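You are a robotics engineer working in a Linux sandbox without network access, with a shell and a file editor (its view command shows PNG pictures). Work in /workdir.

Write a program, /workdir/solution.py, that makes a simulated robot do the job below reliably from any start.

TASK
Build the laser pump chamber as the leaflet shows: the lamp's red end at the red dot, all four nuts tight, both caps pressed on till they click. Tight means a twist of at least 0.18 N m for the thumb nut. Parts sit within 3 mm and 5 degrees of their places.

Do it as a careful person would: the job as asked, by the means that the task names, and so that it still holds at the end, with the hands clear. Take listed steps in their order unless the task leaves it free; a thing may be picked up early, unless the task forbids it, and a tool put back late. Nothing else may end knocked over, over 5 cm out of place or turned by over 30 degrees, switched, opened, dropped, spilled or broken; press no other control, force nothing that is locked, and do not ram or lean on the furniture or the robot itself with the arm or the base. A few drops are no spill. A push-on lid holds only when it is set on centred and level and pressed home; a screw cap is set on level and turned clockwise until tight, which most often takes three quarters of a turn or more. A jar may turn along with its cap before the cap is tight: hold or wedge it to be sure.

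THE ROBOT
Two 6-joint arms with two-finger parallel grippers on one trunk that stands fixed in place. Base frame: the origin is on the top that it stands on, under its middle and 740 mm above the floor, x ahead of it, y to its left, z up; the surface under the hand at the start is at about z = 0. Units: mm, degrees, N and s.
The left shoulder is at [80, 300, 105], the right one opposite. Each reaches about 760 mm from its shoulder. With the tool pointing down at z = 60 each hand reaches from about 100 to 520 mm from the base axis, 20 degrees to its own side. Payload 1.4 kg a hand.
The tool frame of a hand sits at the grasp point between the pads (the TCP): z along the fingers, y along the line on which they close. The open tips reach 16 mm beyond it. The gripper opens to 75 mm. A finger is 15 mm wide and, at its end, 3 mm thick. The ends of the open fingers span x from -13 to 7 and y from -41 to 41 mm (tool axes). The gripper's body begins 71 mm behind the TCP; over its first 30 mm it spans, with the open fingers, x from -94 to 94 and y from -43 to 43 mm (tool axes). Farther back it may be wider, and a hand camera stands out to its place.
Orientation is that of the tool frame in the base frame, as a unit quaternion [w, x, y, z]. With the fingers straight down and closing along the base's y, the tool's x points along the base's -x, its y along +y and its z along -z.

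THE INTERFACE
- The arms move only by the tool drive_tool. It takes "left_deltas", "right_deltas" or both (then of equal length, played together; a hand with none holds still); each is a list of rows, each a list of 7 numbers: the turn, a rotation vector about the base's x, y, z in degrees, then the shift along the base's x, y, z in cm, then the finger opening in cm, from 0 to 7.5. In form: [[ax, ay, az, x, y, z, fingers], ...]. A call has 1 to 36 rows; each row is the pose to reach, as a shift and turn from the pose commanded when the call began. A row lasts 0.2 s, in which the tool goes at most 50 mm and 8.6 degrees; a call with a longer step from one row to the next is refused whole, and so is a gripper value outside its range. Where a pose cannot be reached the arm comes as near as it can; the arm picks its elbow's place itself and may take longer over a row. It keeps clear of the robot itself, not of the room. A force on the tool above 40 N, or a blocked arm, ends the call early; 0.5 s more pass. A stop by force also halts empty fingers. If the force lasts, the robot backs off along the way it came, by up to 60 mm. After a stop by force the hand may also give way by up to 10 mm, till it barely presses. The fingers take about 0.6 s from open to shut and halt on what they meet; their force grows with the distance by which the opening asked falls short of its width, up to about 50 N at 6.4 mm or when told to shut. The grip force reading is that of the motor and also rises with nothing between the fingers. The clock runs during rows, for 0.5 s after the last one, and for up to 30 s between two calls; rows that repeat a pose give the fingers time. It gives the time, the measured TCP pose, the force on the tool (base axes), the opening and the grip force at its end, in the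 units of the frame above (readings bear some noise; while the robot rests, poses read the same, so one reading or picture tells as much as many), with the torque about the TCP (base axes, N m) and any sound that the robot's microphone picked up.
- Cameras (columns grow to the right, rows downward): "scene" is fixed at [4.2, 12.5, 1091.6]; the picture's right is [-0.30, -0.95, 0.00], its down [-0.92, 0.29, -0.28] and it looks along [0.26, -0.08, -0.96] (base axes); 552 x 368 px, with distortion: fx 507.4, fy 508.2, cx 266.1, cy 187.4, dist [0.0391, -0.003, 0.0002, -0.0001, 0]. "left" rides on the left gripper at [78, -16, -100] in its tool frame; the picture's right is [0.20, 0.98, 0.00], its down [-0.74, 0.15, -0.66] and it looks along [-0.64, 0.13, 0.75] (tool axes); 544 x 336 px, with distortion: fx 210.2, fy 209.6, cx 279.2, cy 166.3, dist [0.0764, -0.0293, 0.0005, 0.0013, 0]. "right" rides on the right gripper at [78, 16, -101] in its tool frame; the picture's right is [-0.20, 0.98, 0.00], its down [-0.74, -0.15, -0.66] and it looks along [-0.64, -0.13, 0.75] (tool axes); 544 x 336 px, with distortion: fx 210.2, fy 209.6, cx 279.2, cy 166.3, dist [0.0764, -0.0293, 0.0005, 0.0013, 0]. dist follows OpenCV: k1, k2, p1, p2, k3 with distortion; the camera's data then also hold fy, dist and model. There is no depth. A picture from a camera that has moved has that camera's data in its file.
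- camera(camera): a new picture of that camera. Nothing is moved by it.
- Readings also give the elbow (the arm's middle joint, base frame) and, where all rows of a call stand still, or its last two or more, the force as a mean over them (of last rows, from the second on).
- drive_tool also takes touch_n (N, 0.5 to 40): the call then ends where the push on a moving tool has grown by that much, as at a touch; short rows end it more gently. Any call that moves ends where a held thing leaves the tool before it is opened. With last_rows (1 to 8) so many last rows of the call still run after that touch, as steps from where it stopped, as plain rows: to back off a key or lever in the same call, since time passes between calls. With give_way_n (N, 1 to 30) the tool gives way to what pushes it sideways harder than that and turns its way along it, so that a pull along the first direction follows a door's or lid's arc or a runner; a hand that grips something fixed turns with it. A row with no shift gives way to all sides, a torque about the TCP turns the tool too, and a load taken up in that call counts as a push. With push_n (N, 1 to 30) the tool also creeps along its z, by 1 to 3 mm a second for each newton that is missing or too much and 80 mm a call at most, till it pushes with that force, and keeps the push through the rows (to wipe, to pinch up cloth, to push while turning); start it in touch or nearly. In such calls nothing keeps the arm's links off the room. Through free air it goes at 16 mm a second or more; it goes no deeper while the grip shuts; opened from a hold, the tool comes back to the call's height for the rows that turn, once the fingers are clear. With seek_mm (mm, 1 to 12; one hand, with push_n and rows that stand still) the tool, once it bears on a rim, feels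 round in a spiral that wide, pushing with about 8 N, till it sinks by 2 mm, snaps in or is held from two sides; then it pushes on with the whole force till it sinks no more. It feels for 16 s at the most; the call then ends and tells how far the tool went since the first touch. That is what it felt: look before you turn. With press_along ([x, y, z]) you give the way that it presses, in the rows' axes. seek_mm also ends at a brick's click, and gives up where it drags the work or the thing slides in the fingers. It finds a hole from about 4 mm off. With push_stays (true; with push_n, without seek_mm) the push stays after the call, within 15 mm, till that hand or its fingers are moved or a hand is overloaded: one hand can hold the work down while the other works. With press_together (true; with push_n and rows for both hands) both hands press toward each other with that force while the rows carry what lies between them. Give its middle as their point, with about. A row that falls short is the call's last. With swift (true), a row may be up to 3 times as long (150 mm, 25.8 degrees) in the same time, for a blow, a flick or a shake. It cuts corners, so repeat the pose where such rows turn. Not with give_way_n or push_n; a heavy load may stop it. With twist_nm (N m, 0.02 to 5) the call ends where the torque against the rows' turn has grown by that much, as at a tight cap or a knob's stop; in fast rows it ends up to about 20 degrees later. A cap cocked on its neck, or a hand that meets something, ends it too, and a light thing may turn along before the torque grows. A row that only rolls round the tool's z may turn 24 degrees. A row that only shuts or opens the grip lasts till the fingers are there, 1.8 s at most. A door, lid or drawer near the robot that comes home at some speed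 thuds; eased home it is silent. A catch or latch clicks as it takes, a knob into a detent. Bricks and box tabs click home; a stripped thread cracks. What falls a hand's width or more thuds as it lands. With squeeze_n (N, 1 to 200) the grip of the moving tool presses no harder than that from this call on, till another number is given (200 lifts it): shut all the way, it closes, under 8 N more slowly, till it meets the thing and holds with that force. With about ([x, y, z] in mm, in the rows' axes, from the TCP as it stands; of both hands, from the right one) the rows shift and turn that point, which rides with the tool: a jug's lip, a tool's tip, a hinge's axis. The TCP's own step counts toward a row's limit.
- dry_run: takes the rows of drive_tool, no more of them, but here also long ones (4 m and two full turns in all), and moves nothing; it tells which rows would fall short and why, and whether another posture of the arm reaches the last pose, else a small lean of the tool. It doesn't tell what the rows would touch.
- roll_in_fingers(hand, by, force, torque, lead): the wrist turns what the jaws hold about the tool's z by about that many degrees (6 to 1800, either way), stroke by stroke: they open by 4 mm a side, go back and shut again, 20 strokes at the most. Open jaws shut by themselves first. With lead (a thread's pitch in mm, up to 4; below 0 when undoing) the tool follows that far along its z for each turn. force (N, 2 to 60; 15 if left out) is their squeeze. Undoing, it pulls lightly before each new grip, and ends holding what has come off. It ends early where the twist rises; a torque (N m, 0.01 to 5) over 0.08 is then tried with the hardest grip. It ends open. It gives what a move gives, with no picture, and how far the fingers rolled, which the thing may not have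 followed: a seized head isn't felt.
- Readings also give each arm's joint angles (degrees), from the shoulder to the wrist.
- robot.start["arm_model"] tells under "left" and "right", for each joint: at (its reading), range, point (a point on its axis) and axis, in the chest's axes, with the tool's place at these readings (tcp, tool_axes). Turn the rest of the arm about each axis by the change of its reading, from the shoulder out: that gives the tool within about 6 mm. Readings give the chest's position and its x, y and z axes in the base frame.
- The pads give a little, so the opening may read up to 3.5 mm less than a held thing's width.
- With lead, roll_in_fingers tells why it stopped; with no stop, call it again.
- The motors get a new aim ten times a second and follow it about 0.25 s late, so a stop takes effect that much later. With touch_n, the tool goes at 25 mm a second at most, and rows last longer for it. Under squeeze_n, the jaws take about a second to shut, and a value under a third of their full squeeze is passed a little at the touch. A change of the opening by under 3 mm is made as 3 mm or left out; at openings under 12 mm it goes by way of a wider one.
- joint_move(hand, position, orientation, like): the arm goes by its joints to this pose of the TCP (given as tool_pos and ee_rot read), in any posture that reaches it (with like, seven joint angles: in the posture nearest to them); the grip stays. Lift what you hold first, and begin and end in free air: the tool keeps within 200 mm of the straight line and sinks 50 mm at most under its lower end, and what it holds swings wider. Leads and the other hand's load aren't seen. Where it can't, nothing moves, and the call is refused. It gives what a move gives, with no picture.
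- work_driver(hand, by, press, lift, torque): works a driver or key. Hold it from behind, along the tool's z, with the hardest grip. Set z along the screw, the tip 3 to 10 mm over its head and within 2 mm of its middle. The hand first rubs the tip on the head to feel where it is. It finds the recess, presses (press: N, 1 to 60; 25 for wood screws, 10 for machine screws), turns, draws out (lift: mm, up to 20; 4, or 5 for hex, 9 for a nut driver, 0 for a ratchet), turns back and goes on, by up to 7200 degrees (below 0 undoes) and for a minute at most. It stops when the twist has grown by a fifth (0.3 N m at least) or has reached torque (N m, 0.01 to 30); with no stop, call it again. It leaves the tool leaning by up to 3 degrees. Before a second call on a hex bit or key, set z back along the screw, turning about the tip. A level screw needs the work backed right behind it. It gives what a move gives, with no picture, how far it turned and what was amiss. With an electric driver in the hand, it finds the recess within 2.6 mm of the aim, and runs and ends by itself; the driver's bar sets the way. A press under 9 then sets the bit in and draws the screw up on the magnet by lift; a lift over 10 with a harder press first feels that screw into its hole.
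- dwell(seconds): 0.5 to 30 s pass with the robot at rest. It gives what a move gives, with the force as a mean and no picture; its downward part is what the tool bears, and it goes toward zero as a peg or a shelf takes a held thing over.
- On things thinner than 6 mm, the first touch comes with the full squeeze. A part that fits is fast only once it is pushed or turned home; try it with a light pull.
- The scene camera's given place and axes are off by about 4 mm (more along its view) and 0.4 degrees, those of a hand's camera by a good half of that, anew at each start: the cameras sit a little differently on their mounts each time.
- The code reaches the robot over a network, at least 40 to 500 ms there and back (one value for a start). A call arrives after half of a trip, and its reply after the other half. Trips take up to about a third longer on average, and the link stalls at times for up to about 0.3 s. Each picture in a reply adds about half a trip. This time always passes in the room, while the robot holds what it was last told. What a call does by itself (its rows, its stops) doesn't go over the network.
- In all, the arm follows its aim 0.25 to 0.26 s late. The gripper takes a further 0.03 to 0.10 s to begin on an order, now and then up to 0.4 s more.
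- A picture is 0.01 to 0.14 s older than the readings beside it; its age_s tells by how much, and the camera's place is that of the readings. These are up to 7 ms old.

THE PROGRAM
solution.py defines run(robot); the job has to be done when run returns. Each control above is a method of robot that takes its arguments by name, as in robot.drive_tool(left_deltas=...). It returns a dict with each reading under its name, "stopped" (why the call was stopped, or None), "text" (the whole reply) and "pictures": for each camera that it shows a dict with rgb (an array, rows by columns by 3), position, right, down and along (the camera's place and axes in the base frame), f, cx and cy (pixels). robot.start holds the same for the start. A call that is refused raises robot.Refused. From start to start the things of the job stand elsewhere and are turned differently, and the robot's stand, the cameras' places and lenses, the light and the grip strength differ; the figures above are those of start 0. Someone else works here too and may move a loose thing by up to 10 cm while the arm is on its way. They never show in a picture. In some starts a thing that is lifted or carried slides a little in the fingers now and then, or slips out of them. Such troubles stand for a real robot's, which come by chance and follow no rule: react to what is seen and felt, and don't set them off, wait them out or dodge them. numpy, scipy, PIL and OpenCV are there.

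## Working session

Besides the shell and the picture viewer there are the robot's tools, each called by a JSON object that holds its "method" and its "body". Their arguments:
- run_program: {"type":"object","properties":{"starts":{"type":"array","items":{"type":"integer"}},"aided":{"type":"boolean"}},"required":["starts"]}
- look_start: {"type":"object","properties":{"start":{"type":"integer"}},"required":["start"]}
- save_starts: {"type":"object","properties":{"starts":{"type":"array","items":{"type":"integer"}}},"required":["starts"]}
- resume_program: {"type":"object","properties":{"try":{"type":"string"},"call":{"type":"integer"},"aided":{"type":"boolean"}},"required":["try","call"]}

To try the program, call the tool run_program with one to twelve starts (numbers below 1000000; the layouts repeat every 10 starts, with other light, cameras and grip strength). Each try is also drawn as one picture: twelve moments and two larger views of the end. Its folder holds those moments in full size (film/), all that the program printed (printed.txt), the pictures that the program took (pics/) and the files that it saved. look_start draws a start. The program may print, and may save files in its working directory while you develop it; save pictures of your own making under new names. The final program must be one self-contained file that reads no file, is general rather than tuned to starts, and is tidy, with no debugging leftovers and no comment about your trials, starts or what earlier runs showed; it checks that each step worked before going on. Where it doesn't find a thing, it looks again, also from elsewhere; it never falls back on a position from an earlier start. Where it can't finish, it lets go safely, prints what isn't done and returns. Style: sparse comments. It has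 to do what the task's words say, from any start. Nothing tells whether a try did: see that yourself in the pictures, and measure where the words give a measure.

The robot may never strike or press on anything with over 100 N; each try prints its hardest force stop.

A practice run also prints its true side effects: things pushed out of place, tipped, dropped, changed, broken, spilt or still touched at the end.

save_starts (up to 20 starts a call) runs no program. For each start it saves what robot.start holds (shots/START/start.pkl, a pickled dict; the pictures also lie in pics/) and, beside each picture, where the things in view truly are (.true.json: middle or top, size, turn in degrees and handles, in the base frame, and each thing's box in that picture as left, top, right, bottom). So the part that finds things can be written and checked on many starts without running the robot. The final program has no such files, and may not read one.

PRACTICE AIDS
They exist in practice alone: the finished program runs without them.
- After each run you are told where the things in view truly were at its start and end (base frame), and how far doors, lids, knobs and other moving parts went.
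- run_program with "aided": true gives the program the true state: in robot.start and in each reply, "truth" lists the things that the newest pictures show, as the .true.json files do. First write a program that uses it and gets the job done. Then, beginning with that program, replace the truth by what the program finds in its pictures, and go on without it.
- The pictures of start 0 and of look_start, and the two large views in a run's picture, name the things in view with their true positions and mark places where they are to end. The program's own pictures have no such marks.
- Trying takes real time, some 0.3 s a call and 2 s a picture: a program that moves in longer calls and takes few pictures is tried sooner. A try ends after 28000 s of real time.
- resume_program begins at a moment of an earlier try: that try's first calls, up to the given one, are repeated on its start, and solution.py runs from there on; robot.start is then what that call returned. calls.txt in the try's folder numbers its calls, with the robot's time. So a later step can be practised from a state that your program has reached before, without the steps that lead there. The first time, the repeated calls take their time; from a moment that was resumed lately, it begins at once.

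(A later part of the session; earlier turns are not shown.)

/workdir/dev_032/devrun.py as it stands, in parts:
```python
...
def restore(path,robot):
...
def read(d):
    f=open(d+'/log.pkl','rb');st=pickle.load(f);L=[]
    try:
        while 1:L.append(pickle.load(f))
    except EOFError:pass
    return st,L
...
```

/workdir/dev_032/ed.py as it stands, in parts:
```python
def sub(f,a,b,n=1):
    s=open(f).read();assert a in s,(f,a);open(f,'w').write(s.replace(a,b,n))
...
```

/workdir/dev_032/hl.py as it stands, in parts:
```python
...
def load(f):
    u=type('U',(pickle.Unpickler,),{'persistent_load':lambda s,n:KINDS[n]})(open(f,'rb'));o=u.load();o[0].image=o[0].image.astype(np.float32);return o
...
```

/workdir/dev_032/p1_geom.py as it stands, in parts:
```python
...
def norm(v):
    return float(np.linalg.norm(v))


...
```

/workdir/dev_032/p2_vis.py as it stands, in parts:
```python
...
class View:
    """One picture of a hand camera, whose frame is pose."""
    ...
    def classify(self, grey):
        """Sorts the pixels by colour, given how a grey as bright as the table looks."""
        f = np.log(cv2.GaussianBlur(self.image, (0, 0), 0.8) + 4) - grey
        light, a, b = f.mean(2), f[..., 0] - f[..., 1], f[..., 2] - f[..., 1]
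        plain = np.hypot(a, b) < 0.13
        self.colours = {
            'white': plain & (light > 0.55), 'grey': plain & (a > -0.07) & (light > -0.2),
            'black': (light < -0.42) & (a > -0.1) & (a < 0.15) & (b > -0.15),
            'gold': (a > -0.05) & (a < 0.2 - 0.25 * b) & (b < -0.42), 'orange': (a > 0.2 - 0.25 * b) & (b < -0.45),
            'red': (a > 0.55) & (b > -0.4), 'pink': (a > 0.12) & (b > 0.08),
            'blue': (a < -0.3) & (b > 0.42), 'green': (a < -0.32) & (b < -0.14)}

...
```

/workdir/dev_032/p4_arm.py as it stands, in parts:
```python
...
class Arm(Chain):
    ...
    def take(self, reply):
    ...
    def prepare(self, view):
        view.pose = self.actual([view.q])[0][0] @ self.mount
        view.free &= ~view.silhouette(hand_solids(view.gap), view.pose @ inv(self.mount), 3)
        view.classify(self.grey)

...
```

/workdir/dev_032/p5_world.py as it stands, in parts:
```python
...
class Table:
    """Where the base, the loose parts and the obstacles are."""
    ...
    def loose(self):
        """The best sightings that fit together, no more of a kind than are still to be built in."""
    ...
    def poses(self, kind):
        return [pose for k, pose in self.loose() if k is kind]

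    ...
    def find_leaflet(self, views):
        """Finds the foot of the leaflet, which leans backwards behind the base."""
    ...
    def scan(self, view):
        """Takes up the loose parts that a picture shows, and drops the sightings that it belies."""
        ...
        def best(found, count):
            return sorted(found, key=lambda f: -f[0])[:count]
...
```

```bash
cd /workdir && cat dev/col.py; echo ------; cat dev/col2.py; echo ------; cat dev/ffe.py; echo -----; cat ffe.sh; echo -----; cat dev/mv.py; echo ----; cat /tmp/ffe_new.txt | cut -c1-150; cat dev/ed.py
```

```text
import sys,glob;sys.path.insert(0,'/workdir/dev')
from ffe import *
out=[];Q=collections.defaultdict(list)
for d in sorted(glob.glob('runs/029_*')+glob.glob('runs/03[012]_*')):
    states=sorted(int(f.split('_')[-1][:-4]) for f in glob.glob(d+'/state_*.pkl'))
    try:job=devrun.restore(f'{d}/state_{states[0]}.pkl',None)
    except Exception as e:print(d,e);continue
    tb=job.table
    for k,m in tb.loose():Q[k.name].append((round(max(s[0] for s in tb.sightings if s[2] is m),2),d[5:].replace('_start',':')))
    Q['calls'].append((-states[0],d[5:]))
for k in Q:print(k,[(float(a),b) for a,b in sorted(Q[k])[:4]],np.median([q[0] for q in Q[k]]))
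------
# colour statistics of saddles / clamps / plate / table in the survey pictures
import sys,glob;sys.path.insert(0,'/workdir/dev')
from ffe import *
import pickle
out=[]
for d in sorted(glob.glob('runs/03[012]_*')):
    states=sorted(int(f.split('_')[-1][:-4]) for f in glob.glob(d+'/state_*.pkl'))
    job=devrun.restore(f'{d}/state_{states[0]}.pkl',None);tb=job.table
    f=open(d+'/log.pkl','rb');st=pickle.load(f);last=st
    for i in range(states[0]):
        name,k,o=pickle.load(f)
        if name=='drive_tool':last=o
        if name!='camera':continue
        arm=job.arms[k['camera']=='left']
        arm.kind=None;arm.q=np.array(last[arm.side+'_joint angles'])[arm.joints];arm.take(last)
        v=View(o['pictures'][arm.side]);v.q,v.gap=arm.q,arm.gap;arm.prepare(v)
        F=np.log(cv2.GaussianBlur(v.image,(0,0),.8)+4)-arm.grey
        F=np.dstack([F.mean(2),F[...,0]-F[...,1],F[...,2]-F[...,1]])
        def px(boxes,m):
            if v.distance(m)>300:return
            k=v.free&v.silhouette(boxes,m);return F[k][::3].astype(np.float16) if k.sum()>100 else None
        for kind,m in tb.loose():
            if kind is SADDLE:out.append((d,i,'saddle',px([corners((a,-6,22),(b,6,24)) for a,b in((-30,-22),(-4,4),(22,30))],m)))
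            if kind is CLAMP:out.append((d,i,'clamp',px([corners((-30,-5,16),(30,5,18))],m)))
            if kind in(SADDLE,CLAMP):out.append((d,i,'table',px([corners((-40,e*22,0),(40,e*30,.1)) for e in(-1,1)],m)))
        out.append((d,i,'plate',px([corners((-22,-90,0),(22,90,.1))],tb.base)))
pickle.dump([o for o in out if o[3] is not None],open('hf/col.pk','wb'))
------
exec(open('/workdir/dev/sv.py').read())
import time,os
def case(f):
    kinds={k.name:k for k in list(devrun.G.values())+list(CAPS.values()) if isinstance(k,Kind)};kinds['robot']=None
    c=type('U',(pickle.Unpickler,),{'persistent_load':lambda s,n:kinds[n]})(open(f,'rb')).load()
    if isinstance(c[0],Job):
        tb=c[0].table;l=tb.leaflet
        if len(l)==4:tb.leaflet=np.vstack([l[:2],l[:2]+(l[2:]-l[:2])*18/250,l[2:]])
    return c
def centre(kind,m):return apply(m,kind.middle)
def one(f,draw=False):
    job,views,kind,spot,T=case(f);tb=job.table;n=len(tb.sightings);t=time.time();devrun.LOG.clear()
    old=list(tb.sightings);tb.find_fallen(views,kind,spot);new=[s for s in tb.sightings if not any(s is o for o in old) and s[0]>1]
    T=[t_ for t_ in T if devrun.NAMES[kind.name] in t_['name']]
    tr=min(T,key=lambda t_:norm(np.array(t_['centre'])[:2]-spot),default=None)
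    if new:
        q,_,m=new[0];c=centre(kind,m);tr=min(T,key=lambda t_:norm(np.array(t_['centre'])-c),default=None)
        s=f"q{q-1:.2f} tilt{tilt(m):.0f} err{(c-tr['centre']).round(0) if tr else c.round()}"
        if draw:
            for v in views:shot(v,[(kind.shape,m,True)])
    else:s='NONE'
    print(f[3:-4],kind.name[:6],s,'T',tr and (np.round(tr['centre']).astype(int).tolist(),tr['tilt']),f'{time.time()-t:.0f}s')
if __name__=='__main__':
    if os.environ.get('D'):os.system('rm -rf /tmp/shots;mkdir -p /tmp/shots');devrun.SHOT[0]='/tmp/shots'
    for f in sys.argv[1:]:
        one(f,os.environ.get('D'))
        if os.environ.get('D'):print('\n'.join(l[:400] for l in devrun.LOG))
-----
#!/bin/bash
cd /workdir; export OMP_NUM_THREADS=1
ls ff/${1:-}*.pkl | xargs -P2 -n4 python3 dev/ffe.py 2>&1 | sort | cut -c1-200
-----
# offline: plans for the saved fallen cases
import sys;sys.path.insert(0,'/workdir/dev')
from ffe import *
Job.is_open=lambda *a:True
def show(job,kind,pose,tag):
    tb=job.table;t=time.time();devrun.LOG.clear()
    seat=next(s for s in tb.seats if s.kind is kind and s.found is None)
    direct=[] if kind.is_toppled(pose) else list(job.plans(kind,pose,tb.base@seat.local))
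    p=job.plan_move(kind,pose,0)
    print(tag,kind.name[:6],pose[:3,3].round(),f'tilt{tilt(pose):.0f} direct',len(direct),f'{min([d.cost for d in direct],default=0):.0f}','|',devrun.LOG[-1][3:].replace(kind.name,'') if p else 'NO MOVE',[k.name for k,_ in tb.neighbours(kind,pose)],f'{time.time()-t:.0f}s')
if __name__=='__main__':
  for f in sys.argv[1:]:
    job,views,kind,spot,T=case(f);tb=job.table
    pose=tb.find_fallen(views,kind,spot);show(job,kind,pose,f[7:-4])
----
027_60_107 flat r q0.55 tilt1 err[ 7. -1.  1.] T ([418, 133, 7], 0) 5s
027_61_130 laser  q0.50 tilt18 err[ 0.  0. -1.] T ([331, 60, 31], 90) 6s
027_62_82 saddle q0.44 tilt0 err[2. 1. 0.] T ([333, 4, 32], 0) 8s
027_63_216 clamp q0.50 tilt89 err[-0. -1. -0.] T ([349, -247, 9], 90) 10s
027_63_278 clamp q0.52 tilt1 err[ 1. -3. -0.] T ([310, -297, 9], 0) 6s
027_63_297 clamp q0.63 tilt1 err[ 0. -1. -1.] T ([333, 54, 53], 0) 10s
027_63_324 cover q0.56 tilt0 err[ 0. -2. -1.] T ([448, -240, 13], 0) 5s
027_63_642 thumb  q0.61 tilt1 err[ 0. -1. -0.] T ([327, -54, 77], 0) 8s
027_64_58 saddle q0.63 tilt90 err[-0.  0.  0.] T ([330, -138, 29], 90) 6s
027_65_169 lamp q0.53 tilt3 err[1. 1. 0.] T ([268, 189, 19], 135) 9s
027_65_213 arched q0.69 tilt1 err[-0.  0. -3.] T ([452, 83, 15], 0) 7s
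027_65_318 cover q0.65 tilt10 err[ 1. -1.  0.] T ([436, -184, 25], 11) 5s
027_65_540 thumb  q0.56 tilt0 err[-2. -1.  0.] T ([463, -16, 8], 0) 3s
027_66_1093 thumb  q0.59 tilt91 err[3. 2. 1.] T ([465, 301, 14], 108) 5s
027_66_131 laser  q0.64 tilt11 err[ 5. -2. -1.] T ([388, 139, 22], 71) 6s
027_66_175 lamp q0.57 tilt3 err[ 4. -2. -1.] T ([320, 31, 45], 63) 21s
027_66_216 arched q0.82 tilt26 err[ 4. -2. -1.] T ([365, 25, 57], 27) 12s
027_66_472 clamp q0.64 tilt179 err[ 4. -3. -1.] T ([422, 24, 9], 180) 9s
027_66_574 cover q0.61 tilt12 err[ 3. -3. -2.] T ([424, -21, 26], 12) 6s
027_66_858 thumb  q0.52 tilt90 err[ 439. -328.   10.] T None 5s
027_66_882 thumb  q0.57 tilt180 err[ 473. -300.    5.] T None 5s
027_66_906 thumb  q0.57 tilt180 err[ 477. -343.    5.] T None 5s
027_67_118 saddle q0.75 tilt0 err[ 2. -1.  0.] T ([195, -100, 12], 0) 4s
027_67_194 laser  q0.61 tilt0 err[ 2. -2. -1.] T ([403, 255, 9], 5) 6s
027_67_235 lamp q0.52 tilt4 err[ 3. -1. -1.] T ([293, 240, 19], 171) 17s
027_67_254 lamp q0.58 tilt6 err[ 3. -1. -0.] T ([327, 214, 18], 170) 17s
027_67_344 clamp q0.59 tilt1 err[ 0. -4. -1.] T ([292, -273, 9], 0) 5s
027_67_94 saddle q0.71 tilt90 err[ 1. -2.  0.] T ([311, -166, 9], 90) 4s
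027_68_618 thumb  q0.52 tilt90 err[ 5. -2. -0.] T ([422, -36, 13], 90) 7s
027_68_70 saddle q0.64 tilt1 err[ 2.  2. -0.] T ([242, -177, 12], 0) 5s
027_69_596 thumb  q0.60 tilt0 err[-1. -2. -1.] T ([468, -31, 8], 0) 5s
029_60_108 flat r q0.54 tilt0 err[ 7. -1. -0.] T ([430, 171, 7], 0) 3s
029_60_155 laser  q0.46 tilt1 err[ 8. -1. -1.] T ([463, 170, 9], 137) 10s
029_60_161 laser  q0.47 tilt0 err[ 8. -1. -1.] T ([463, 170, 9], 137) 16s
029_60_204 lamp q0.46 tilt1 err[ 9.  3. -1.] T ([284, 288, 20], 45) 19s
029_60_247 arched q0.69 tilt1 err[11.  0. -0.] T ([433, 342, 15], 0) 6s
029_60_293 clamp q0.53 tilt12 err[ 0.  1. -1.] T ([330, -165, 19], 13) 7s
029_60_479 thumb  q0.74 tilt0 err[ 0. -0. -1.] T ([366, -160, 8], 0) 6s
029_60_485 thumb  q0.69 tilt0 err[ 0.  0. -1.] T ([366, -160, 8], 0) 9s
029_60_619 blue c q0.46 tilt90 err[ 6.  1. -0.] T ([382, 86, 29], 90) 8s
029_62_120 saddle q0.46 tilt0 err[-0.  2.  0.] T ([179, -262, 12], 0) 7s
029_62_173 saddle q0.51 tilt1 err[ 2.  2. -3.] T ([229, -272, 12], 0) 2s
029_62_267 lamp q0.57 tilt0 err[ 2.  1. -0.] T ([320, -49, 44], 9) 20s
029_62_320 clamp q0.63 tilt1 err[ 1.  0. -1.] T ([375, -282, 9], 0) 6s
029_62_326 clamp q0.53 tilt0 err[-0.  0. -1.] T ([375, -282, 9], 0) 11s
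029_62_369 clamp q0.72 tilt1 err[ 2.  0. -1.] T ([459, -53, 24], 0) 9s
029_62_376 clamp q0.61 tilt0 err[ 3. -0. -1.] T ([459, -53, 24], 0) 13s
029_62_470 thumb  q0.79 tilt180 err[ 2.  1. -2.] T ([453, -86, 8], 180) 7s
029_62_476 thumb  q0.67 tilt180 err[ 1.  1. -1.] T ([453, -86, 8], 180) 11s
029_63_104 saddle q0.53 tilt0 err[-0. -1. -0.] T ([338, -76, 32], 0) 6s
029_64_114 saddle q0.58 tilt1 err[1. 0. 1.] T ([197, -118, 12], 0) 4s
029_64_159 flat r q0.79 tilt157 err[ 0. -1. -1.] T ([431, 55, 17], 157) 4s
029_64_165 flat r q0.71 tilt157 err[-0. -1. -0.] T ([431, 55, 17], 157) 7s
029_64_218 laser  q0.54 tilt0 err[ 3.  1. -3.] T ([476, 158, 9], 39) 5s
029_64_224 laser  q0.51 tilt0 err[-0. -1. -0.] T ([476, 158, 9], 39) 6s
029_64_59 saddle q0.75 tilt90 err[-0. -1. -1.] T ([345, -218, 9], 90) 5s
029_65_109 flat r q0.62 tilt0 err[ 0.  0. -1.] T ([436, 147, 7], 0) 4s
029_65_177 lamp q0.55 tilt16 err[ 1.  0. -1.] T ([322, 57, 32], 160) 11s
029_65_217 arched q0.74 tilt179 err[ 1. -0. -0.] T ([399, 102, 15], 180) 9s
029_65_225 arched q0.69 tilt180 err[ 0. -0. -1.] T ([399, 102, 15], 180) 13s
029_67_110 saddle q0.69 tilt0 err[ 1. -3. -1.] T ([389, -136, 12], 0) 6s
029_67_161 flat r q0.63 tilt1 err[ 1. -3.  1.] T ([422, 195, 7], 0) 4s
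029_67_208 laser  q0.52 tilt0 err[ 2. -3. -2.] T ([477, 118, 9], 114) 6s
029_67_214 laser  q0.52 tilt0 err[ 2. -2. -1.] T ([477, 118, 9], 114) 9s
029_67_235 laser  q0.51 tilt0 err[ 2. -2. -2.] T ([471, 116, 9], 119) 6s
029_67_305 arched q0.65 tilt0 err[ 2. -3. -1.] T ([440, 148, 15], 0) 5s
029_67_350 clamp q0.48 tilt91 err[ 1. -3. -0.] T ([291, -193, 9], 90) 9s
029_67_356 clamp q0.54 tilt91 err[ 1. -3. -1.] T ([291, -193, 9], 90) 8s
029_67_428 clamp q0.60 tilt0 err[ 0. -2.  1.] T ([258, -170, 9], 0) 7s
029_67_449 clamp q0.66 tilt0 err[ 1. -2.  0.] T ([254, -169, 9], 0) 6s
029_67_507 cover q0.64 tilt0 err[-0. -4. -3.] T ([448, -238, 13], 0) 5s
029_67_678 blue c q0.67 tilt180 err[ 1. -3. -1.] T ([451, 142, 11], 180) 5s
029_67_702 blue c q0.56 tilt90 err[ 2. -3. -1.] T ([472, 239, 9], 90) 3s
029_67_727 blue c q0.59 tilt0 err[ 2. -3. -1.] T ([470, 360, 11], 0) 4s
029_67_778 orange NONE T ([384, -91, 118], 3) 8s
029_67_81 saddle q0.70 tilt77 err[ 1. -3. -1.] T ([386, -164, 15], 77) 5s
029_67_87 saddle q0.70 tilt79 err[ 1. -2. -1.] T ([386, -164, 15], 77) 9s
031_100_1002 thumb  q0.66 tilt180 err[ 7.  3. -0.] T ([445, 336, 8], 180) 5s
031_100_1028 thumb  q0.75 tilt180 err[ 16. -16.  -9.] T ([472, 348, 15], 113) 5s
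031_100_1053 thumb  q0.71 tilt180 err[15. 17. -8.] T ([439, 341, 16], 115) 5s
031_100_1075 thumb  q0.71 tilt180 err[ 8.  1. -1.] T ([501, 347, 8], 180) 4s
031_100_1081 thumb  q0.65 tilt180 err[ 8.  0. -1.] T ([501, 347, 8], 180) 9s
031_100_1106 thumb  q0.67 tilt180 err[ 8.  1. -1.] T ([451, 357, 8], 180) 5s
031_100_1130 thumb  q0.67 tilt180 err[ 8.  0. -2.] T ([476, 339, 8], 180) 5s
031_100_1156 thumb  q0.63 tilt180 err[ 8.  2. -1.] T ([474, 336, 8], 180) 5s
031_100_303 thumb  q0.63 tilt180 err[ 4. -0. -1.] T ([431, 28, 8], 180) 6s
031_100_311 thumb  q0.52 tilt180 err[ 4.  0. -0.] T ([431, 28, 8], 180) 10s
031_100_58 saddle q0.74 tilt0 err[0. 3. 1.] T ([210, -222, 12], 0) 3s
031_100_641 thumb  q0.73 tilt180 err[ 8.  1. -2.] T ([477, 329, 8], 180) 5s
031_100_66 saddle q0.71 tilt0 err[1. 3. 1.] T ([210, -222, 12], 0) 8s
031_100_666 thumb  q0.69 tilt180 err[17. 18. -8.] T ([439, 344, 15], 114) 5s
031_100_690 thumb  q0.72 tilt180 err[11. 15. -7.] T ([442, 340, 15], 114) 5s
031_100_714 thumb  q0.62 tilt180 err[8. 2. 1.] T ([447, 349, 8], 180) 5s
031_100_739 thumb  q0.71 tilt180 err[13. 12. -9.] T ([442, 338, 16], 114) 5s
031_100_762 thumb  q0.65 tilt180 err[ 8.  2. -1.] T ([449, 351, 8], 180) 5s
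031_100_787 thumb  q0.72 tilt180 err[ 7.  1. -0.] T ([479, 338, 8], 180) 5s
031_100_811 thumb  q0.71 tilt180 err[ 8.  1. -0.] T ([479, 325, 8], 180) 5s
031_100_837 thumb  q0.62 tilt180 err[ 8.  2. -0.] T ([448, 353, 8], 180) 5s
031_100_861 thumb  q0.68 tilt180 err[ 8.  1. -2.] T ([473, 320, 8], 180) 5s
031_100_884 thumb  q0.74 tilt180 err[ 8.  1. -1.] T ([474, 339, 8], 180) 5s
031_100_908 thumb  q0.61 tilt180 err[ 8.  2. -0.] T ([446, 348, 8], 180) 5s
031_100_931 thumb  q0.72 tilt180 err[12. 10. -9.] T ([469, 311, 16], 114) 5s
031_100_953 thumb  q0.71 tilt180 err[ 7.  2. -2.] T ([458, 275, 8], 180) 5s
031_100_977 thumb  q0.75 tilt180 err[  8. -13. -10.] T ([471, 198, 16], 114) 5s
def sub(f,a,b,n=1):
    s=open(f).read();assert a in s,(f,a);open(f,'w').write(s.replace(a,b,n))
def between(f,a,b,new):
    s=open(f).read();i=s.index(a);j=s.index(b,i) if b else len(s);open(f,'w').write(s[:i]+new+s[j:])
p1,p2,p3,p4,p5,p6=['/workdir/dev/'+x+'.py' for x in('p1_geom','p2_vis','p3_kin','p4_arm','p5_world','p6_job')]
```

```bash
cd /workdir && cat > dev/col3.py <<'EOF'
import pickle,numpy as np,collections
D=pickle.load(open('hf/col.pk','rb'))
def rep(name,fn):
    print('==',name)
    for cls in('saddle','clamp','plate','table'):
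        per=collections.defaultdict(list);allv=[]
        for d,i,c,p in D:
            if c==cls:
                p=p.astype(float);r=fn(p[:,0],p[:,1],p[:,2]).mean();per[d].append(r);allv.append(r)
        m=np.array([np.median(v) for v in per.values()])
        print(f'  {cls:7s} per-start median: min {m.min():.2f} p10 {np.percentile(m,10):.2f} med {np.median(m):.2f} p90 {np.percentile(m,90):.2f} max {m.max():.2f} | views <0.5: {np.mean(np.array(allv)<.5):.3f} >0.2: {np.mean(np.array(allv)>.2):.3f}')
pl=lambda a,b:np.hypot(a,b)<.13
rep('white old',lambda l,a,b:pl(a,b)&(l>.55))
rep('white new',lambda l,a,b:pl(a,b)&(l>.1)&(a-b>.045))
rep('white both',lambda l,a,b:pl(a,b)&((l>.1)&(a-b>.045)|(l>.72)))
rep('white lin',lambda l,a,b:pl(a,b)&(l>.1)&(l+10*(a-b)>.95))
rep('white lin2',lambda l,a,b:pl(a,b)&(l>.1)&(l+20*(a-b)>1.35))
rep('black old',lambda l,a,b:(l<-.42)&(a>-.1)&(a<.15)&(b>-.15))
rep('black new',lambda l,a,b:(l<-.2)&(a>-.06)&(a<.15)&(b>-.15))
rep('black new2',lambda l,a,b:((l<-.42)&(a>-.1)|(l<-.12)&(a>-.05))&(a<.15)&(b>-.15))
rep('grey old',lambda l,a,b:pl(a,b)&(a>-.07)&(l>-.2))
for cls in('saddle','clamp','plate','table'):
    P=np.array([np.median(p.astype(float),0) for d,i,c,p in D if c==cls])
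    print(cls,'light',np.percentile(P[:,0],[0,1,5,50,95,99,100]).round(2),'a-b',np.percentile(P[:,1]-P[:,2],[0,1,5,50,95,99,100]).round(3),'a',np.percentile(P[:,1],[0,1,5,50,95,99,100]).round(3))
EOF
python3 dev/col3.py
```

```text
== white old
  saddle  per-start median: min 0.94 p10 0.99 med 1.00 p90 1.00 max 1.00 | views <0.5: 0.000 >0.2: 1.000
  clamp   per-start median: min 0.00 p10 0.00 med 0.00 p90 0.00 max 0.00 | views <0.5: 1.000 >0.2: 0.000
  plate   per-start median: min 0.00 p10 0.00 med 0.01 p90 0.04 max 0.05 | views <0.5: 0.952 >0.2: 0.206
  table   per-start median: min 0.00 p10 0.00 med 0.00 p90 0.00 max 0.02 | views <0.5: 0.988 >0.2: 0.157
== white new
  saddle  per-start median: min 0.99 p10 1.00 med 1.00 p90 1.00 max 1.00 | views <0.5: 0.010 >0.2: 1.000
  clamp   per-start median: min 0.00 p10 0.00 med 0.00 p90 0.00 max 0.00 | views <0.5: 1.000 >0.2: 0.000
  plate   per-start median: min 0.00 p10 0.00 med 0.00 p90 0.00 max 0.00 | views <0.5: 1.000 >0.2: 0.000
  table   per-start median: min 0.00 p10 0.00 med 0.00 p90 0.02 max 0.04 | views <0.5: 0.973 >0.2: 0.171
== white both
  saddle  per-start median: min 0.99 p10 1.00 med 1.00 p90 1.00 max 1.00 | views <0.5: 0.000 >0.2: 1.000
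  clamp   per-start median: min 0.00 p10 0.00 med 0.00 p90 0.00 max 0.00 | views <0.5: 1.000 >0.2: 0.000
  plate   per-start median: min 0.00 p10 0.00 med 0.00 p90 0.00 max 0.00 | views <0.5: 1.000 >0.2: 0.003
  table   per-start median: min 0.00 p10 0.00 med 0.00 p90 0.02 max 0.04 | views <0.5: 0.973 >0.2: 0.171
== white lin
  saddle  per-start median: min 0.98 p10 1.00 med 1.00 p90 1.00 max 1.00 | views <0.5: 0.000 >0.2: 1.000
  clamp   per-start median: min 0.00 p10 0.00 med 0.00 p90 0.00 max 0.00 | views <0.5: 1.000 >0.2: 0.000
  plate   per-start median: min 0.00 p10 0.00 med 0.00 p90 0.00 max 0.00 | views <0.5: 1.000 >0.2: 0.000
  table   per-start median: min 0.00 p10 0.00 med 0.00 p90 0.01 max 0.03 | views <0.5: 0.976 >0.2: 0.169
== white lin2
  saddle  per-start median: min 0.98 p10 1.00 med 1.00 p90 1.00 max 1.00 | views <0.5: 0.000 >0.2: 1.000
  clamp   per-start median: min 0.00 p10 0.00 med 0.00 p90 0.00 max 0.00 | views <0.5: 1.000 >0.2: 0.000
  plate   per-start median: min 0.00 p10 0.00 med 0.00 p90 0.00 max 0.00 | views <0.5: 1.000 >0.2: 0.000
  table   per-start median: min 0.00 p10 0.00 med 0.00 p90 0.01 max 0.03 | views <0.5: 0.976 >0.2: 0.171
== black old
  saddle  per-start median: min 0.00 p10 0.00 med 0.00 p90 0.00 max 0.00 | views <0.5: 1.000 >0.2: 0.000
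  clamp   per-start median: min 0.62 p10 0.74 med 1.00 p90 1.00 max 1.00 | views <0.5: 0.200 >0.2: 0.850
  plate   per-start median: min 0.00 p10 0.00 med 0.00 p90 0.00 max 0.00 | views <0.5: 1.000 >0.2: 0.000
  table   per-start median: min 0.00 p10 0.00 med 0.00 p90 0.00 max 0.00 | views <0.5: 0.995 >0.2: 0.022
== black new
  saddle  per-start median: min 0.00 p10 0.00 med 0.00 p90 0.00 max 0.00 | views <0.5: 1.000 >0.2: 0.000
  clamp   per-start median: min 1.00 p10 1.00 med 1.00 p90 1.00 max 1.00 | views <0.5: 0.021 >0.2: 1.000
  plate   per-start median: min 0.00 p10 0.00 med 0.00 p90 0.00 max 0.00 | views <0.5: 1.000 >0.2: 0.000
  table   per-start median: min 0.00 p10 0.00 med 0.00 p90 0.00 max 0.01 | views <0.5: 0.995 >0.2: 0.014
== black new2
  saddle  per-start median: min 0.00 p10 0.00 med 0.00 p90 0.00 max 0.00 | views <0.5: 1.000 >0.2: 0.000
  clamp   per-start median: min 1.00 p10 1.00 med 1.00 p90 1.00 max 1.00 | views <0.5: 0.000 >0.2: 1.000
  plate   per-start median: min 0.00 p10 0.00 med 0.00 p90 0.00 max 0.00 | views <0.5: 1.000 >0.2: 0.000
  table   per-start median: min 0.00 p10 0.00 med 0.00 p90 0.00 max 0.01 | views <0.5: 0.995 >0.2: 0.024
== grey old
  saddle  per-start median: min 1.00 p10 1.00 med 1.00 p90 1.00 max 1.00 | views <0.5: 0.000 >0.2: 1.000
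  clamp   per-start median: min 0.00 p10 0.00 med 0.00 p90 0.00 max 0.00 | views <0.5: 0.979 >0.2: 0.021
  plate   per-start median: min 1.00 p10 1.00 med 1.00 p90 1.00 max 1.00 | views <0.5: 0.000 >0.2: 1.000
  table   per-start median: min 0.00 p10 0.00 med 0.00 p90 0.04 max 0.05 | views <0.5: 0.947 >0.2: 0.179
saddle light [0.65 0.65 0.69 0.85 0.97 1.   1.05] a-b [0.029 0.064 0.071 0.083 0.098 0.102 0.104] a [-0.024  0.01   0.016  0.025  0.032  0.035  0.036]
clamp light [-0.91 -0.85 -0.77 -0.6  -0.26 -0.18 -0.14] a-b [-0.013 -0.004  0.008  0.027  0.046  0.052  0.061] a [-0.001  0.004  0.008  0.018  0.029  0.033  0.036]
plate light [0.01 0.02 0.07 0.35 0.55 0.59 0.65] a-b [-0.014 -0.01  -0.008  0.001  0.013  0.023  0.027] a [-0.012 -0.009 -0.008 -0.     0.008  0.011  0.013]
table light [-0.59 -0.49 -0.36 -0.14  0.12  0.54  0.68] a-b [-0.085 -0.071 -0.063 -0.044  0.032  0.091  0.102] a [-0.167 -0.157 -0.152 -0.138 -0.03   0.025  0.028]
```

```bash
cd /workdir && cat > /tmp/e1.py <<'EOF'
exec(open('/workdir/dev/ed.py').read())
sub(p2,"""'white': plain & (light > 0.55), 'grey': plain & (a > -0.07) & (light > -0.2),
            'black': (light < -0.42) & (a > -0.1) & (a < 0.15) & (b > -0.15),""",
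"""'white': plain & (light > 0.05) & (light + 14 * (a - b) > 1.1), 'grey': plain & (a > -0.07) & (light > -0.2),
            'black': (light < -0.2) & (a > -0.06) & (a < 0.15) & (b > -0.15),""")
sub('/workdir/dev/ffe.py',"    return c\n","""        for v in c[1]:
            old=v.colours['grey'].copy();best=None
            for a in c[0].arms:
                v.classify(a.grey);d=(v.colours['grey']!=old).sum()
                if best is None or d<best[0]:best=(d,v.colours)
            v.colours=best[1]
    return c
""")
EOF
python3 /tmp/e1.py; export OMP_NUM_THREADS=1; F=$(grep -E ' (saddle|clamp) ' /tmp/ffe_new.txt | cut -d' ' -f1 | sed 's#^#ff/#;s#$#.pkl#'); echo $F ff/032_101_*.pkl | tr ' ' '\n' | xargs -P2 -n4 python3 dev/ffe.py 2>&1 | sort > /tmp/ffe_col.txt; join <(grep -E ' (saddle|clamp) ' /tmp/ffe_new.txt | sed 's/ T .*//' | sort) <(sort /tmp/ffe_col.txt) | cut -c1-170; grep 032_101 /tmp/ffe_col.txt
```

```text
027_62_82 saddle q0.44 tilt0 err[2. 1. 0.] saddle q0.68 tilt0 err[2. 1. 0.] T ([333, 4, 32], 0) 6s
027_63_216 clamp q0.50 tilt89 err[-0. -1. -0.] clamp q0.49 tilt89 err[-0. -1. -0.] T ([349, -247, 9], 90) 11s
027_63_278 clamp q0.52 tilt1 err[ 1. -3. -0.] clamp q0.52 tilt1 err[ 1. -3. -0.] T ([310, -297, 9], 0) 6s
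027_63_297 clamp q0.63 tilt1 err[ 0. -1. -1.] clamp q0.63 tilt1 err[ 0. -1. -1.] T ([333, 54, 53], 0) 11s
027_64_58 saddle q0.63 tilt90 err[-0. 0. 0.] saddle q0.65 tilt90 err[-0. 0. 0.] T ([330, -138, 29], 90) 6s
027_66_472 clamp q0.64 tilt179 err[ 4. -3. -1.] clamp q0.67 tilt179 err[ 4. -3. -1.] T ([422, 24, 9], 180) 10s
027_67_118 saddle q0.75 tilt0 err[ 2. -1. 0.] saddle q0.85 tilt0 err[ 2. -1. 0.] T ([195, -100, 12], 0) 4s
027_67_344 clamp q0.59 tilt1 err[ 0. -4. -1.] clamp q0.58 tilt1 err[ 0. -4. -1.] T ([292, -273, 9], 0) 6s
027_67_94 saddle q0.71 tilt90 err[ 1. -2. 0.] saddle q0.74 tilt90 err[ 1. -2. 0.] T ([311, -166, 9], 90) 5s
027_68_70 saddle q0.64 tilt1 err[ 2. 2. -0.] saddle q0.71 tilt1 err[ 2. 2. -0.] T ([242, -177, 12], 0) 5s
029_60_293 clamp q0.53 tilt12 err[ 0. 1. -1.] clamp q0.61 tilt12 err[ 0. 1. -1.] T ([330, -165, 19], 13) 8s
029_62_120 saddle q0.46 tilt0 err[-0. 2. 0.] saddle q0.65 tilt0 err[-0. 2. 0.] T ([179, -262, 12], 0) 5s
029_62_173 saddle q0.51 tilt1 err[ 2. 2. -3.] saddle q0.74 tilt1 err[ 2. 2. -3.] T ([229, -272, 12], 0) 3s
029_62_320 clamp q0.63 tilt1 err[ 1. 0. -1.] clamp q0.61 tilt1 err[ 1. -0. -1.] T ([375, -282, 9], 0) 7s
029_62_326 clamp q0.53 tilt0 err[-0. 0. -1.] clamp q0.52 tilt0 err[-0. 0. -1.] T ([375, -282, 9], 0) 13s
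029_62_369 clamp q0.72 tilt1 err[ 2. 0. -1.] clamp q0.72 tilt1 err[ 2. 0. -1.] T ([459, -53, 24], 0) 9s
029_62_376 clamp q0.61 tilt0 err[ 3. -0. -1.] clamp q0.61 tilt0 err[ 3. -0. -1.] T ([459, -53, 24], 0) 14s
029_63_104 saddle q0.53 tilt0 err[-0. -1. -0.] saddle q0.68 tilt0 err[-0. -1. -0.] T ([338, -76, 32], 0) 6s
029_64_114 saddle q0.58 tilt1 err[1. 0. 1.] saddle q0.69 tilt1 err[1. 0. 1.] T ([197, -118, 12], 0) 5s
029_64_59 saddle q0.75 tilt90 err[-0. -1. -1.] saddle q0.79 tilt90 err[-0. -1. -1.] T ([345, -218, 9], 90) 5s
029_67_110 saddle q0.69 tilt0 err[ 1. -3. -1.] saddle q0.82 tilt0 err[ 1. -3. -1.] T ([389, -136, 12], 0) 7s
029_67_350 clamp q0.48 tilt91 err[ 1. -3. -0.] clamp q0.55 tilt91 err[ 1. -3. -0.] T ([291, -193, 9], 90) 7s
029_67_356 clamp q0.54 tilt91 err[ 1. -3. -1.] clamp q0.60 tilt91 err[ 1. -3. -1.] T ([291, -193, 9], 90) 10s
029_67_428 clamp q0.60 tilt0 err[ 0. -2. 1.] clamp q0.63 tilt0 err[ 0. -2. 1.] T ([258, -170, 9], 0) 8s
029_67_449 clamp q0.66 tilt0 err[ 1. -2. 0.] clamp q0.67 tilt0 err[ 1. -2. 0.] T ([254, -169, 9], 0) 7s
029_67_81 saddle q0.70 tilt77 err[ 1. -3. -1.] saddle q0.75 tilt77 err[ 1. -3. -1.] T ([386, -164, 15], 77) 5s
029_67_87 saddle q0.70 tilt79 err[ 1. -2. -1.] saddle q0.75 tilt79 err[ 1. -2. -1.] T ([386, -164, 15], 77) 11s
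031_100_58 saddle q0.74 tilt0 err[0. 3. 1.] saddle q0.82 tilt0 err[0. 3. 1.] T ([210, -222, 12], 0) 4s
031_100_66 saddle q0.71 tilt0 err[1. 3. 1.] saddle q0.80 tilt0 err[1. 3. 1.] T ([210, -222, 12], 0) 11s
032_101_61 saddle q0.61 tilt0 err[0. 1. 0.] T ([333, -104, 32], 0) 6s
032_101_74 saddle q0.79 tilt0 err[-0.  0. -1.] T ([350, -215, 12], 0) 5s
032_101_83 saddle q0.76 tilt0 err[-0.  0. -1.] T ([350, -215, 12], 0) 10s
```

```bash
cd /workdir && cat dev/devrun.py; cat dev/sv.py; cat dev/x8.py; ls runs | tr '\n' ' ' | cut -c1-3000; df -h /workdir | tail -1
```

```text
"""dev wrapper: loads the pieces, logs every call for offline replay"""
import sys,glob,pickle,time,os,traceback,numpy as np,cv2
sys.path.insert(0,'/workdir/dev');sys.path.insert(0,'/workdir')
import types
MOD=sys.modules['job']=types.ModuleType('job');G=MOD.__dict__;N=[0];N0=[0];SAVE=[None]
np.set_printoptions(suppress=True,linewidth=220,precision=2)
def fmt(a):
    if isinstance(a,(float,np.floating)):return f'{a:.2f}'
    if isinstance(a,np.ndarray):return '['+' '.join(f'{x:.1f}' for x in a.ravel())+']'
    if isinstance(a,tuple):return '('+' '.join(fmt(x) for x in a)+')'
    return str(a)
LOG=[]
def note(*a):LOG.append(f'#{N[0]} '+' '.join(fmt(x) for x in a))
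def draw(v,items,sc=2):
    im=cv2.resize(v.image.clip(0,255).astype(np.uint8),None,fx=sc,fy=sc,interpolation=cv2.INTER_CUBIC)
    for i,p,px,n in v.outlines(items):
        if 1:
            e,w=v.snap(px,n,2)
            for a,ee,ww in zip(px,e,w):
                c=(0,255,0) if ww>.4 and abs(ee)<.6 else (255,0,0) if ww>.4 else (0,120,255)
                cv2.circle(im,tuple(int(t) for t in ((a+.5)*sc-.5).round()),1,c,-1)
    return im[::-1,::-1,::-1]
SHOT=[None]
def shot(v,items):
    if SHOT[0]:cv2.imwrite(f'{SHOT[0]}/{N[0]:04d}_{len(os.listdir(SHOT[0]))}.jpg',draw(v,items))
class P(pickle.Pickler):
    def persistent_id(s,o):
        if isinstance(o,G['Kind']):return o.name
        if isinstance(o,(Rec,Replay)):return 'robot'
def checkpoint(job):
    note('CHECKPOINT');job._rs=(G['RANDOM'].bit_generator.state,G.get('RNG'),G.get('DROPPED'))
    if SAVE[0]:P(open(f'{SAVE[0]}/state_{N[0]}.pkl','wb')).dump(job)
def restore(path,robot):
    kinds={k.name:k for k in list(G.values())+list(G['CAPS'].values()) if isinstance(k,G['Kind'])};kinds['robot']=robot
    u=type('U',(pickle.Unpickler,),{'persistent_load':lambda s,n:kinds[n]})(open(path,'rb'))
    N[0]=N0[0]=int(path.split('_')[-1][:-4]);job=u.load()
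    if hasattr(job,'_rs'):
        G['RANDOM'].bit_generator.state=job._rs[0]
        if job._rs[1] and 'RNG' in G:G['RNG'],G['DROPPED']=job._rs[1:]
    def rest():
        for seat in job.table.seats:
            if not seat.fast:
                G['checkpoint'](job)
                if not job.install(seat):return
    G['Job'].build=lambda self:rest()
    if 'patch' in G:G['patch'](job)
    return job
def go(robot,state):
    if state:restore(state,robot).work()
    else:G['run'](robot)
LAST=[None]
NAMES={'saddle':'saddle','clamp':'clamp','flat reflector':'flat','arched reflector':'arched','laser rod':'laser rod','lamp':'lamp','cover':'cover','thumb nut':'thumb nut','blue cap':'blue port','orange cap':'orange port'}
def truth(view,kind,pose):
    T=[t for t in (LAST[0] or []) if NAMES[kind.name] in t['name']]
    if not T:return ''
    p=(view.pose@[0,0,110,1])[:3] if pose is None else (pose@np.r_[(kind.points.min(0)+kind.points.max(0))/2,1])[:3]
    t=min(T,key=lambda t:np.linalg.norm(t['centre']-p))
    return 'T'+(fmt(np.array(t['centre'])) if pose is None else 'err'+fmt(p-t['centre']))+f"y{t['yaw']:.0f}t{t['tilt']}"
G.update(fmt=fmt,truth=truth,checkpoint=checkpoint,note=note,shot=shot,print=lambda *a:(note('PRINT',*a),print(*a)))
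def load(extra=None):
    for f in sorted(glob.glob('/workdir/dev/p[0-9]_*.py'))+([extra] if extra else []):exec(compile(open(f).read(),f,'exec'),G)
class Rec:
    def __init__(s,r):
        s.r=r;s.start=r.start;s.Refused=r.Refused;s.f=open('log.pkl','wb');pickle.dump(dict(r.start),s.f)
    def __getattr__(s,name):
        def call(**k):
            N[0]+=1
            try:o=getattr(s.r,name)(**k)
            except s.Refused as e:pickle.dump((name,k,str(e)),s.f);note('REFUSED',e);raise
            pickle.dump((name,k,dict(o)),s.f);s.f.flush();LAST[0]=o.get('truth');open('notes.txt','w').write('\n'.join(LOG)+'\n');return o
        return call
def read(d):
    f=open(d+'/log.pkl','rb');st=pickle.load(f);L=[]
    try:
        while 1:L.append(pickle.load(f))
    except EOFError:pass
    return st,L
class End(BaseException):pass
class Replay:
    class Refused(Exception):pass
    def __init__(s,d,upto=1e9):s.start,s.L=read(d);s.upto=upto
    def __getattr__(s,name):
        def call(**k):
            i=N[0]-N0[0]
            if i>=len(s.L) or N[0]>=s.upto or s.L[i][0]!=name:raise End()
            o=s.L[i][2];N[0]+=1
            if isinstance(o,str):raise s.Refused(o)
            LAST[0]=o.get('truth')
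            return o
        return call
def main(robot,extra=None,state=None):
    if extra:open('extra.py','w').write(open(extra).read())
    load(extra);t=time.process_time();SAVE[0]='.'
    if state:state=glob.glob('/workdir/runs/%s*/state_%d.pkl'%state)[0];open('from.txt','w').write(state)
    try:go(Rec(robot),state)
    except Exception:note(traceback.format_exc());print(traceback.format_exc()[-600:])
    finally:note('cpu',time.process_time()-t);open('notes.txt','w').write('\n'.join(LOG)+'\n')
if __name__=='__main__':
    load(sys.argv[1]+'/extra.py' if os.path.exists(sys.argv[1]+'/extra.py') else None);os.system('rm -rf /tmp/shots;mkdir -p /tmp/shots');SHOT[0]='/tmp/shots'
    d=sys.argv[1];state=open(d+'/from.txt').read() if os.path.exists(d+'/from.txt') else None
    R=Replay(d,int(sys.argv[2]) if len(sys.argv)>2 else 1e9)
    if len(sys.argv)>3:
        n0=int(state.split('_')[-1][:-4]) if state else 0
        c=[n for n in sorted(int(f.split('_')[-1][:-4]) for f in glob.glob(d+'/state_*.pkl')) if n<int(sys.argv[3])]
        if c:state=f'{d}/state_{c[-1]}.pkl';R.L=R.L[c[-1]-n0:]
    try:go(R,state)
    except End:pass
    finally:open('/tmp/notes.txt','w').write('\n'.join(LOG)+'\n')
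# survey replay: returns job + views
import sys;sys.path.insert(0,'/workdir/dev')
import devrun,glob,pickle
devrun.load();globals().update({k:v for k,v in devrun.G.items() if not k.startswith('__')})
def survey(d):
    devrun.N[0]=0;devrun.LOG.clear();R=devrun.Replay(d);job=Job(R);V=[]
    scan=Table.scan;Table.scan=lambda s,v,*a:V.append(v)
    try:job.survey()
    finally:Table.scan=scan
    return job,V,R
# recovery test: let go of some parts on their way
DROPPED=set();RNG=[None]
_place,_play=Job.place,Arm.play
def place(self,arm,seat,tool):
    if RNG[0] is None:RNG[0]=np.random.default_rng(int(abs(self.robot.start['left_tool_pos'][0])*1000+77+abs(self.robot.start['right_tool_pos'][2])*10))
    if seat.name not in DROPPED:
        DROPPED.add(seat.name)
        if RNG[0].random()<(1 if seat.kind in (NUT,SADDLE) else 0.4):arm.cut=RNG[0].random()**1.2
    _place(self,arm,seat,tool)
def play(self,path,*a,**k):
    f=getattr(self,'cut',None)
    if f is None or len(path)<6:return _play(self,path,*a,**k)
    self.cut=None;_play(self,path[:2+int(f*(len(path)-2))],*a,**k)
    kind,self.kind=self.kind,None;where=self.pose@self.held
    note('DROP',kind.name,f,where[:3,3]);self.grip(self.gap+4)
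    raise Retry(f'test drop',(kind,where),fell=True)
Job.place,Arm.play=place,play
_survey=Job.survey
def survey(self):
    _survey(self)
    for s in [s for s in self.table.seats if s.kind is NUT][1:]:s.fast=True
Job.survey=survey
_lower=Job.lower
def lower(self,arm,goal,leeway):
    if arm.kind.axis==1 and leeway<3:
        d=3.0*(1 if RNG[0].random()<.5 else -1);note('SHIFT',d);goal=at(0,d)@goal
    return _lower(self,arm,goal,leeway)
Job.lower=lower
002_start3 003_start0 004_start18 005_start0 005_start1 005_start17 005_start18 005_start19 005_start2 005_start3 005_start4 005_start5 005_start6 006_start18 007_start18 008_start18 009_start0 009_start18 009_start3 010_start0 010_start18 011_start18 012_start0 013_start0 013_start18 013_start2 014_start0 014_start18 015_start0 016_start18 017_start18 018_start0 018_start18 019_start0 019_start18 019_start2 020_start20 020_start21 020_start23 021_start31 021_start32 021_start34 021_start35 021_start36 021_start37 021_start38 021_start39 021_start40 021_start43 022_start36 023_start36 024_start36 025_start36 026_start50 026_start51 026_start52 026_start53 026_start54 026_start55 026_start56 026_start57 026_start58 026_start59 027_start60 027_start61 027_start62 027_start63 027_start64 027_start65 027_start66 027_start67 027_start68 027_start69 028_start70 028_start71 028_start72 028_start73 028_start74 028_start75 028_start76 028_start77 028_start78 028_start79 029_start60 029_start61 029_start62 029_start63 029_start64 029_start65 029_start66 029_start67 029_start68 029_start69 030_start77 030_start78 030_start80 030_start81 030_start82 030_start83 030_start84 030_start85 030_start86 030_start87 030_start88 030_start89 031_start100 031_start85 031_start90 031_start91 031_start92 031_start93 031_start94 031_start95 031_start96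 031_start97 031_start98 031_start99 032_start101 032_start102 032_start103 032_start104 032_start105 032_start106 032_start107 032_start108 032_start109 032_start110 032_start111 032_start112 
/dev/vda        252G   17G   65G  21% /
```

```bash
cd /workdir && cat > dev/col4.py <<'EOF'
# rescan the survey pictures with the current code
import sys,glob;sys.path.insert(0,'/workdir/dev')
from ffe import *
import pickle
for d in sys.argv[1:]:
    states=sorted(int(f.split('_')[-1][:-4]) for f in glob.glob(d+'/state_*.pkl'))
    job=devrun.restore(f'{d}/state_{states[0]}.pkl',None);old=job.table
    f=open(d+'/log.pkl','rb');st=pickle.load(f);last=st;views=[]
    for i in range(states[0]):
        name,k,o=pickle.load(f)
        if name=='drive_tool':last=o
        if name!='camera':continue
        arm=job.arms[k['camera']=='left']
        arm.kind=None;arm.q=np.array(last[arm.side+'_joint angles'])[arm.joints];arm.take(last)
        v=View(o['pictures'][arm.side]);v.q,v.gap=arm.q,arm.gap;arm.prepare(v);views.append(v)
    tb=Table();tb.base=old.base;tb.find_leaflet(views[:18])
    for v in views[:18]:tb.scan(v)
    Q=lambda t,m:max(s[0] for s in t.sightings if s[2] is m)
    out=[]
    for k,m in old.loose():
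        near=[p for p in tb.poses(k) if norm((p-m)[:3,3])<8]
        if not near:out.append(f'MISS {k.name} {Q(old,m):.2f}')
        elif k in(SADDLE,CLAMP):out.append(f'{k.name[0]} {Q(old,m):.2f}>{Q(tb,near[0]):.2f}')
    for k,m in tb.loose():
        if not any(norm((p-m)[:3,3])<8 for p in old.poses(k)):out.append(f'FALSE {k.name} {m[:3,3].round()} {Q(tb,m):.2f}')
    print(d[5:],len(views),'leaf',(tb.leaflet[0]-old.leaflet[0])[:2].round(),*out,flush=True)
EOF
export OMP_NUM_THREADS=1; time (ls -d runs/03[12]_* | xargs -P2 -n4 python3 dev/col4.py 2>&1 | sort | cut -c1-200)
```

```text
    print(d[5:],len(views),'leaf',(tb.leaflet[0]-old.leaflet[0])[:2].round(),*out,flush=True)
    print(d[5:],len(views),'leaf',(tb.leaflet[0]-old.leaflet[0])[:2].round(),*out,flush=True)
    print(d[5:],len(views),'leaf',(tb.leaflet[0]-old.leaflet[0])[:2].round(),*out,flush=True)
    print(d[5:],len(views),'leaf',(tb.leaflet[0]-old.leaflet[0])[:2].round(),*out,flush=True)
    print(d[5:],len(views),'leaf',(tb.leaflet[0]-old.leaflet[0])[:2].round(),*out,flush=True)
    print(d[5:],len(views),'leaf',(tb.leaflet[0]-old.leaflet[0])[:2].round(),*out,flush=True)
    ~~~~~^^^^^^^^^^^^^^^^^^^^^^^^^^^^^^^^^^^^^^^^^^^^^^^^^^^^^^^^^^^^^^^^^^^^^^^^^^^^^^^^^^^^
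    ~~~~~^^^^^^^^^^^^^^^^^^^^^^^^^^^^^^^^^^^^^^^^^^^^^^^^^^^^^^^^^^^^^^^^^^^^^^^^^^^^^^^^^^^^
    ~~~~~^^^^^^^^^^^^^^^^^^^^^^^^^^^^^^^^^^^^^^^^^^^^^^^^^^^^^^^^^^^^^^^^^^^^^^^^^^^^^^^^^^^^
    ~~~~~^^^^^^^^^^^^^^^^^^^^^^^^^^^^^^^^^^^^^^^^^^^^^^^^^^^^^^^^^^^^^^^^^^^^^^^^^^^^^^^^^^^^
    ~~~~~^^^^^^^^^^^^^^^^^^^^^^^^^^^^^^^^^^^^^^^^^^^^^^^^^^^^^^^^^^^^^^^^^^^^^^^^^^^^^^^^^^^^
    ~~~~~^^^^^^^^^^^^^^^^^^^^^^^^^^^^^^^^^^^^^^^^^^^^^^^^^^^^^^^^^^^^^^^^^^^^^^^^^^^^^^^^^^^^
  File "/workdir/dev/col4.py", line 26, in <module>
  File "/workdir/dev/col4.py", line 26, in <module>
  File "/workdir/dev/col4.py", line 26, in <module>
  File "/workdir/dev/col4.py", line 26, in <module>
  File "/workdir/dev/col4.py", line 26, in <module>
  File "/workdir/dev/col4.py", line 26, in <module>
Traceback (most recent call last):
Traceback (most recent call last):
Traceback (most recent call last):
Traceback (most recent call last):
Traceback (most recent call last):
Traceback (most recent call last):
TypeError: <lambda>() got an unexpected keyword argument 'flush'
TypeError: <lambda>() got an unexpected keyword argument 'flush'
TypeError: <lambda>() got an unexpected keyword argument 'flush'
TypeError: <lambda>() got an unexpected keyword argument 'flush'
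TypeError: <lambda>() got an unexpected keyword argument 'flush'
TypeError: <lambda>() got an unexpected keyword argument 'flush'
real	0m28.730s
user	0m55.386s
sys	0m0.728s
```

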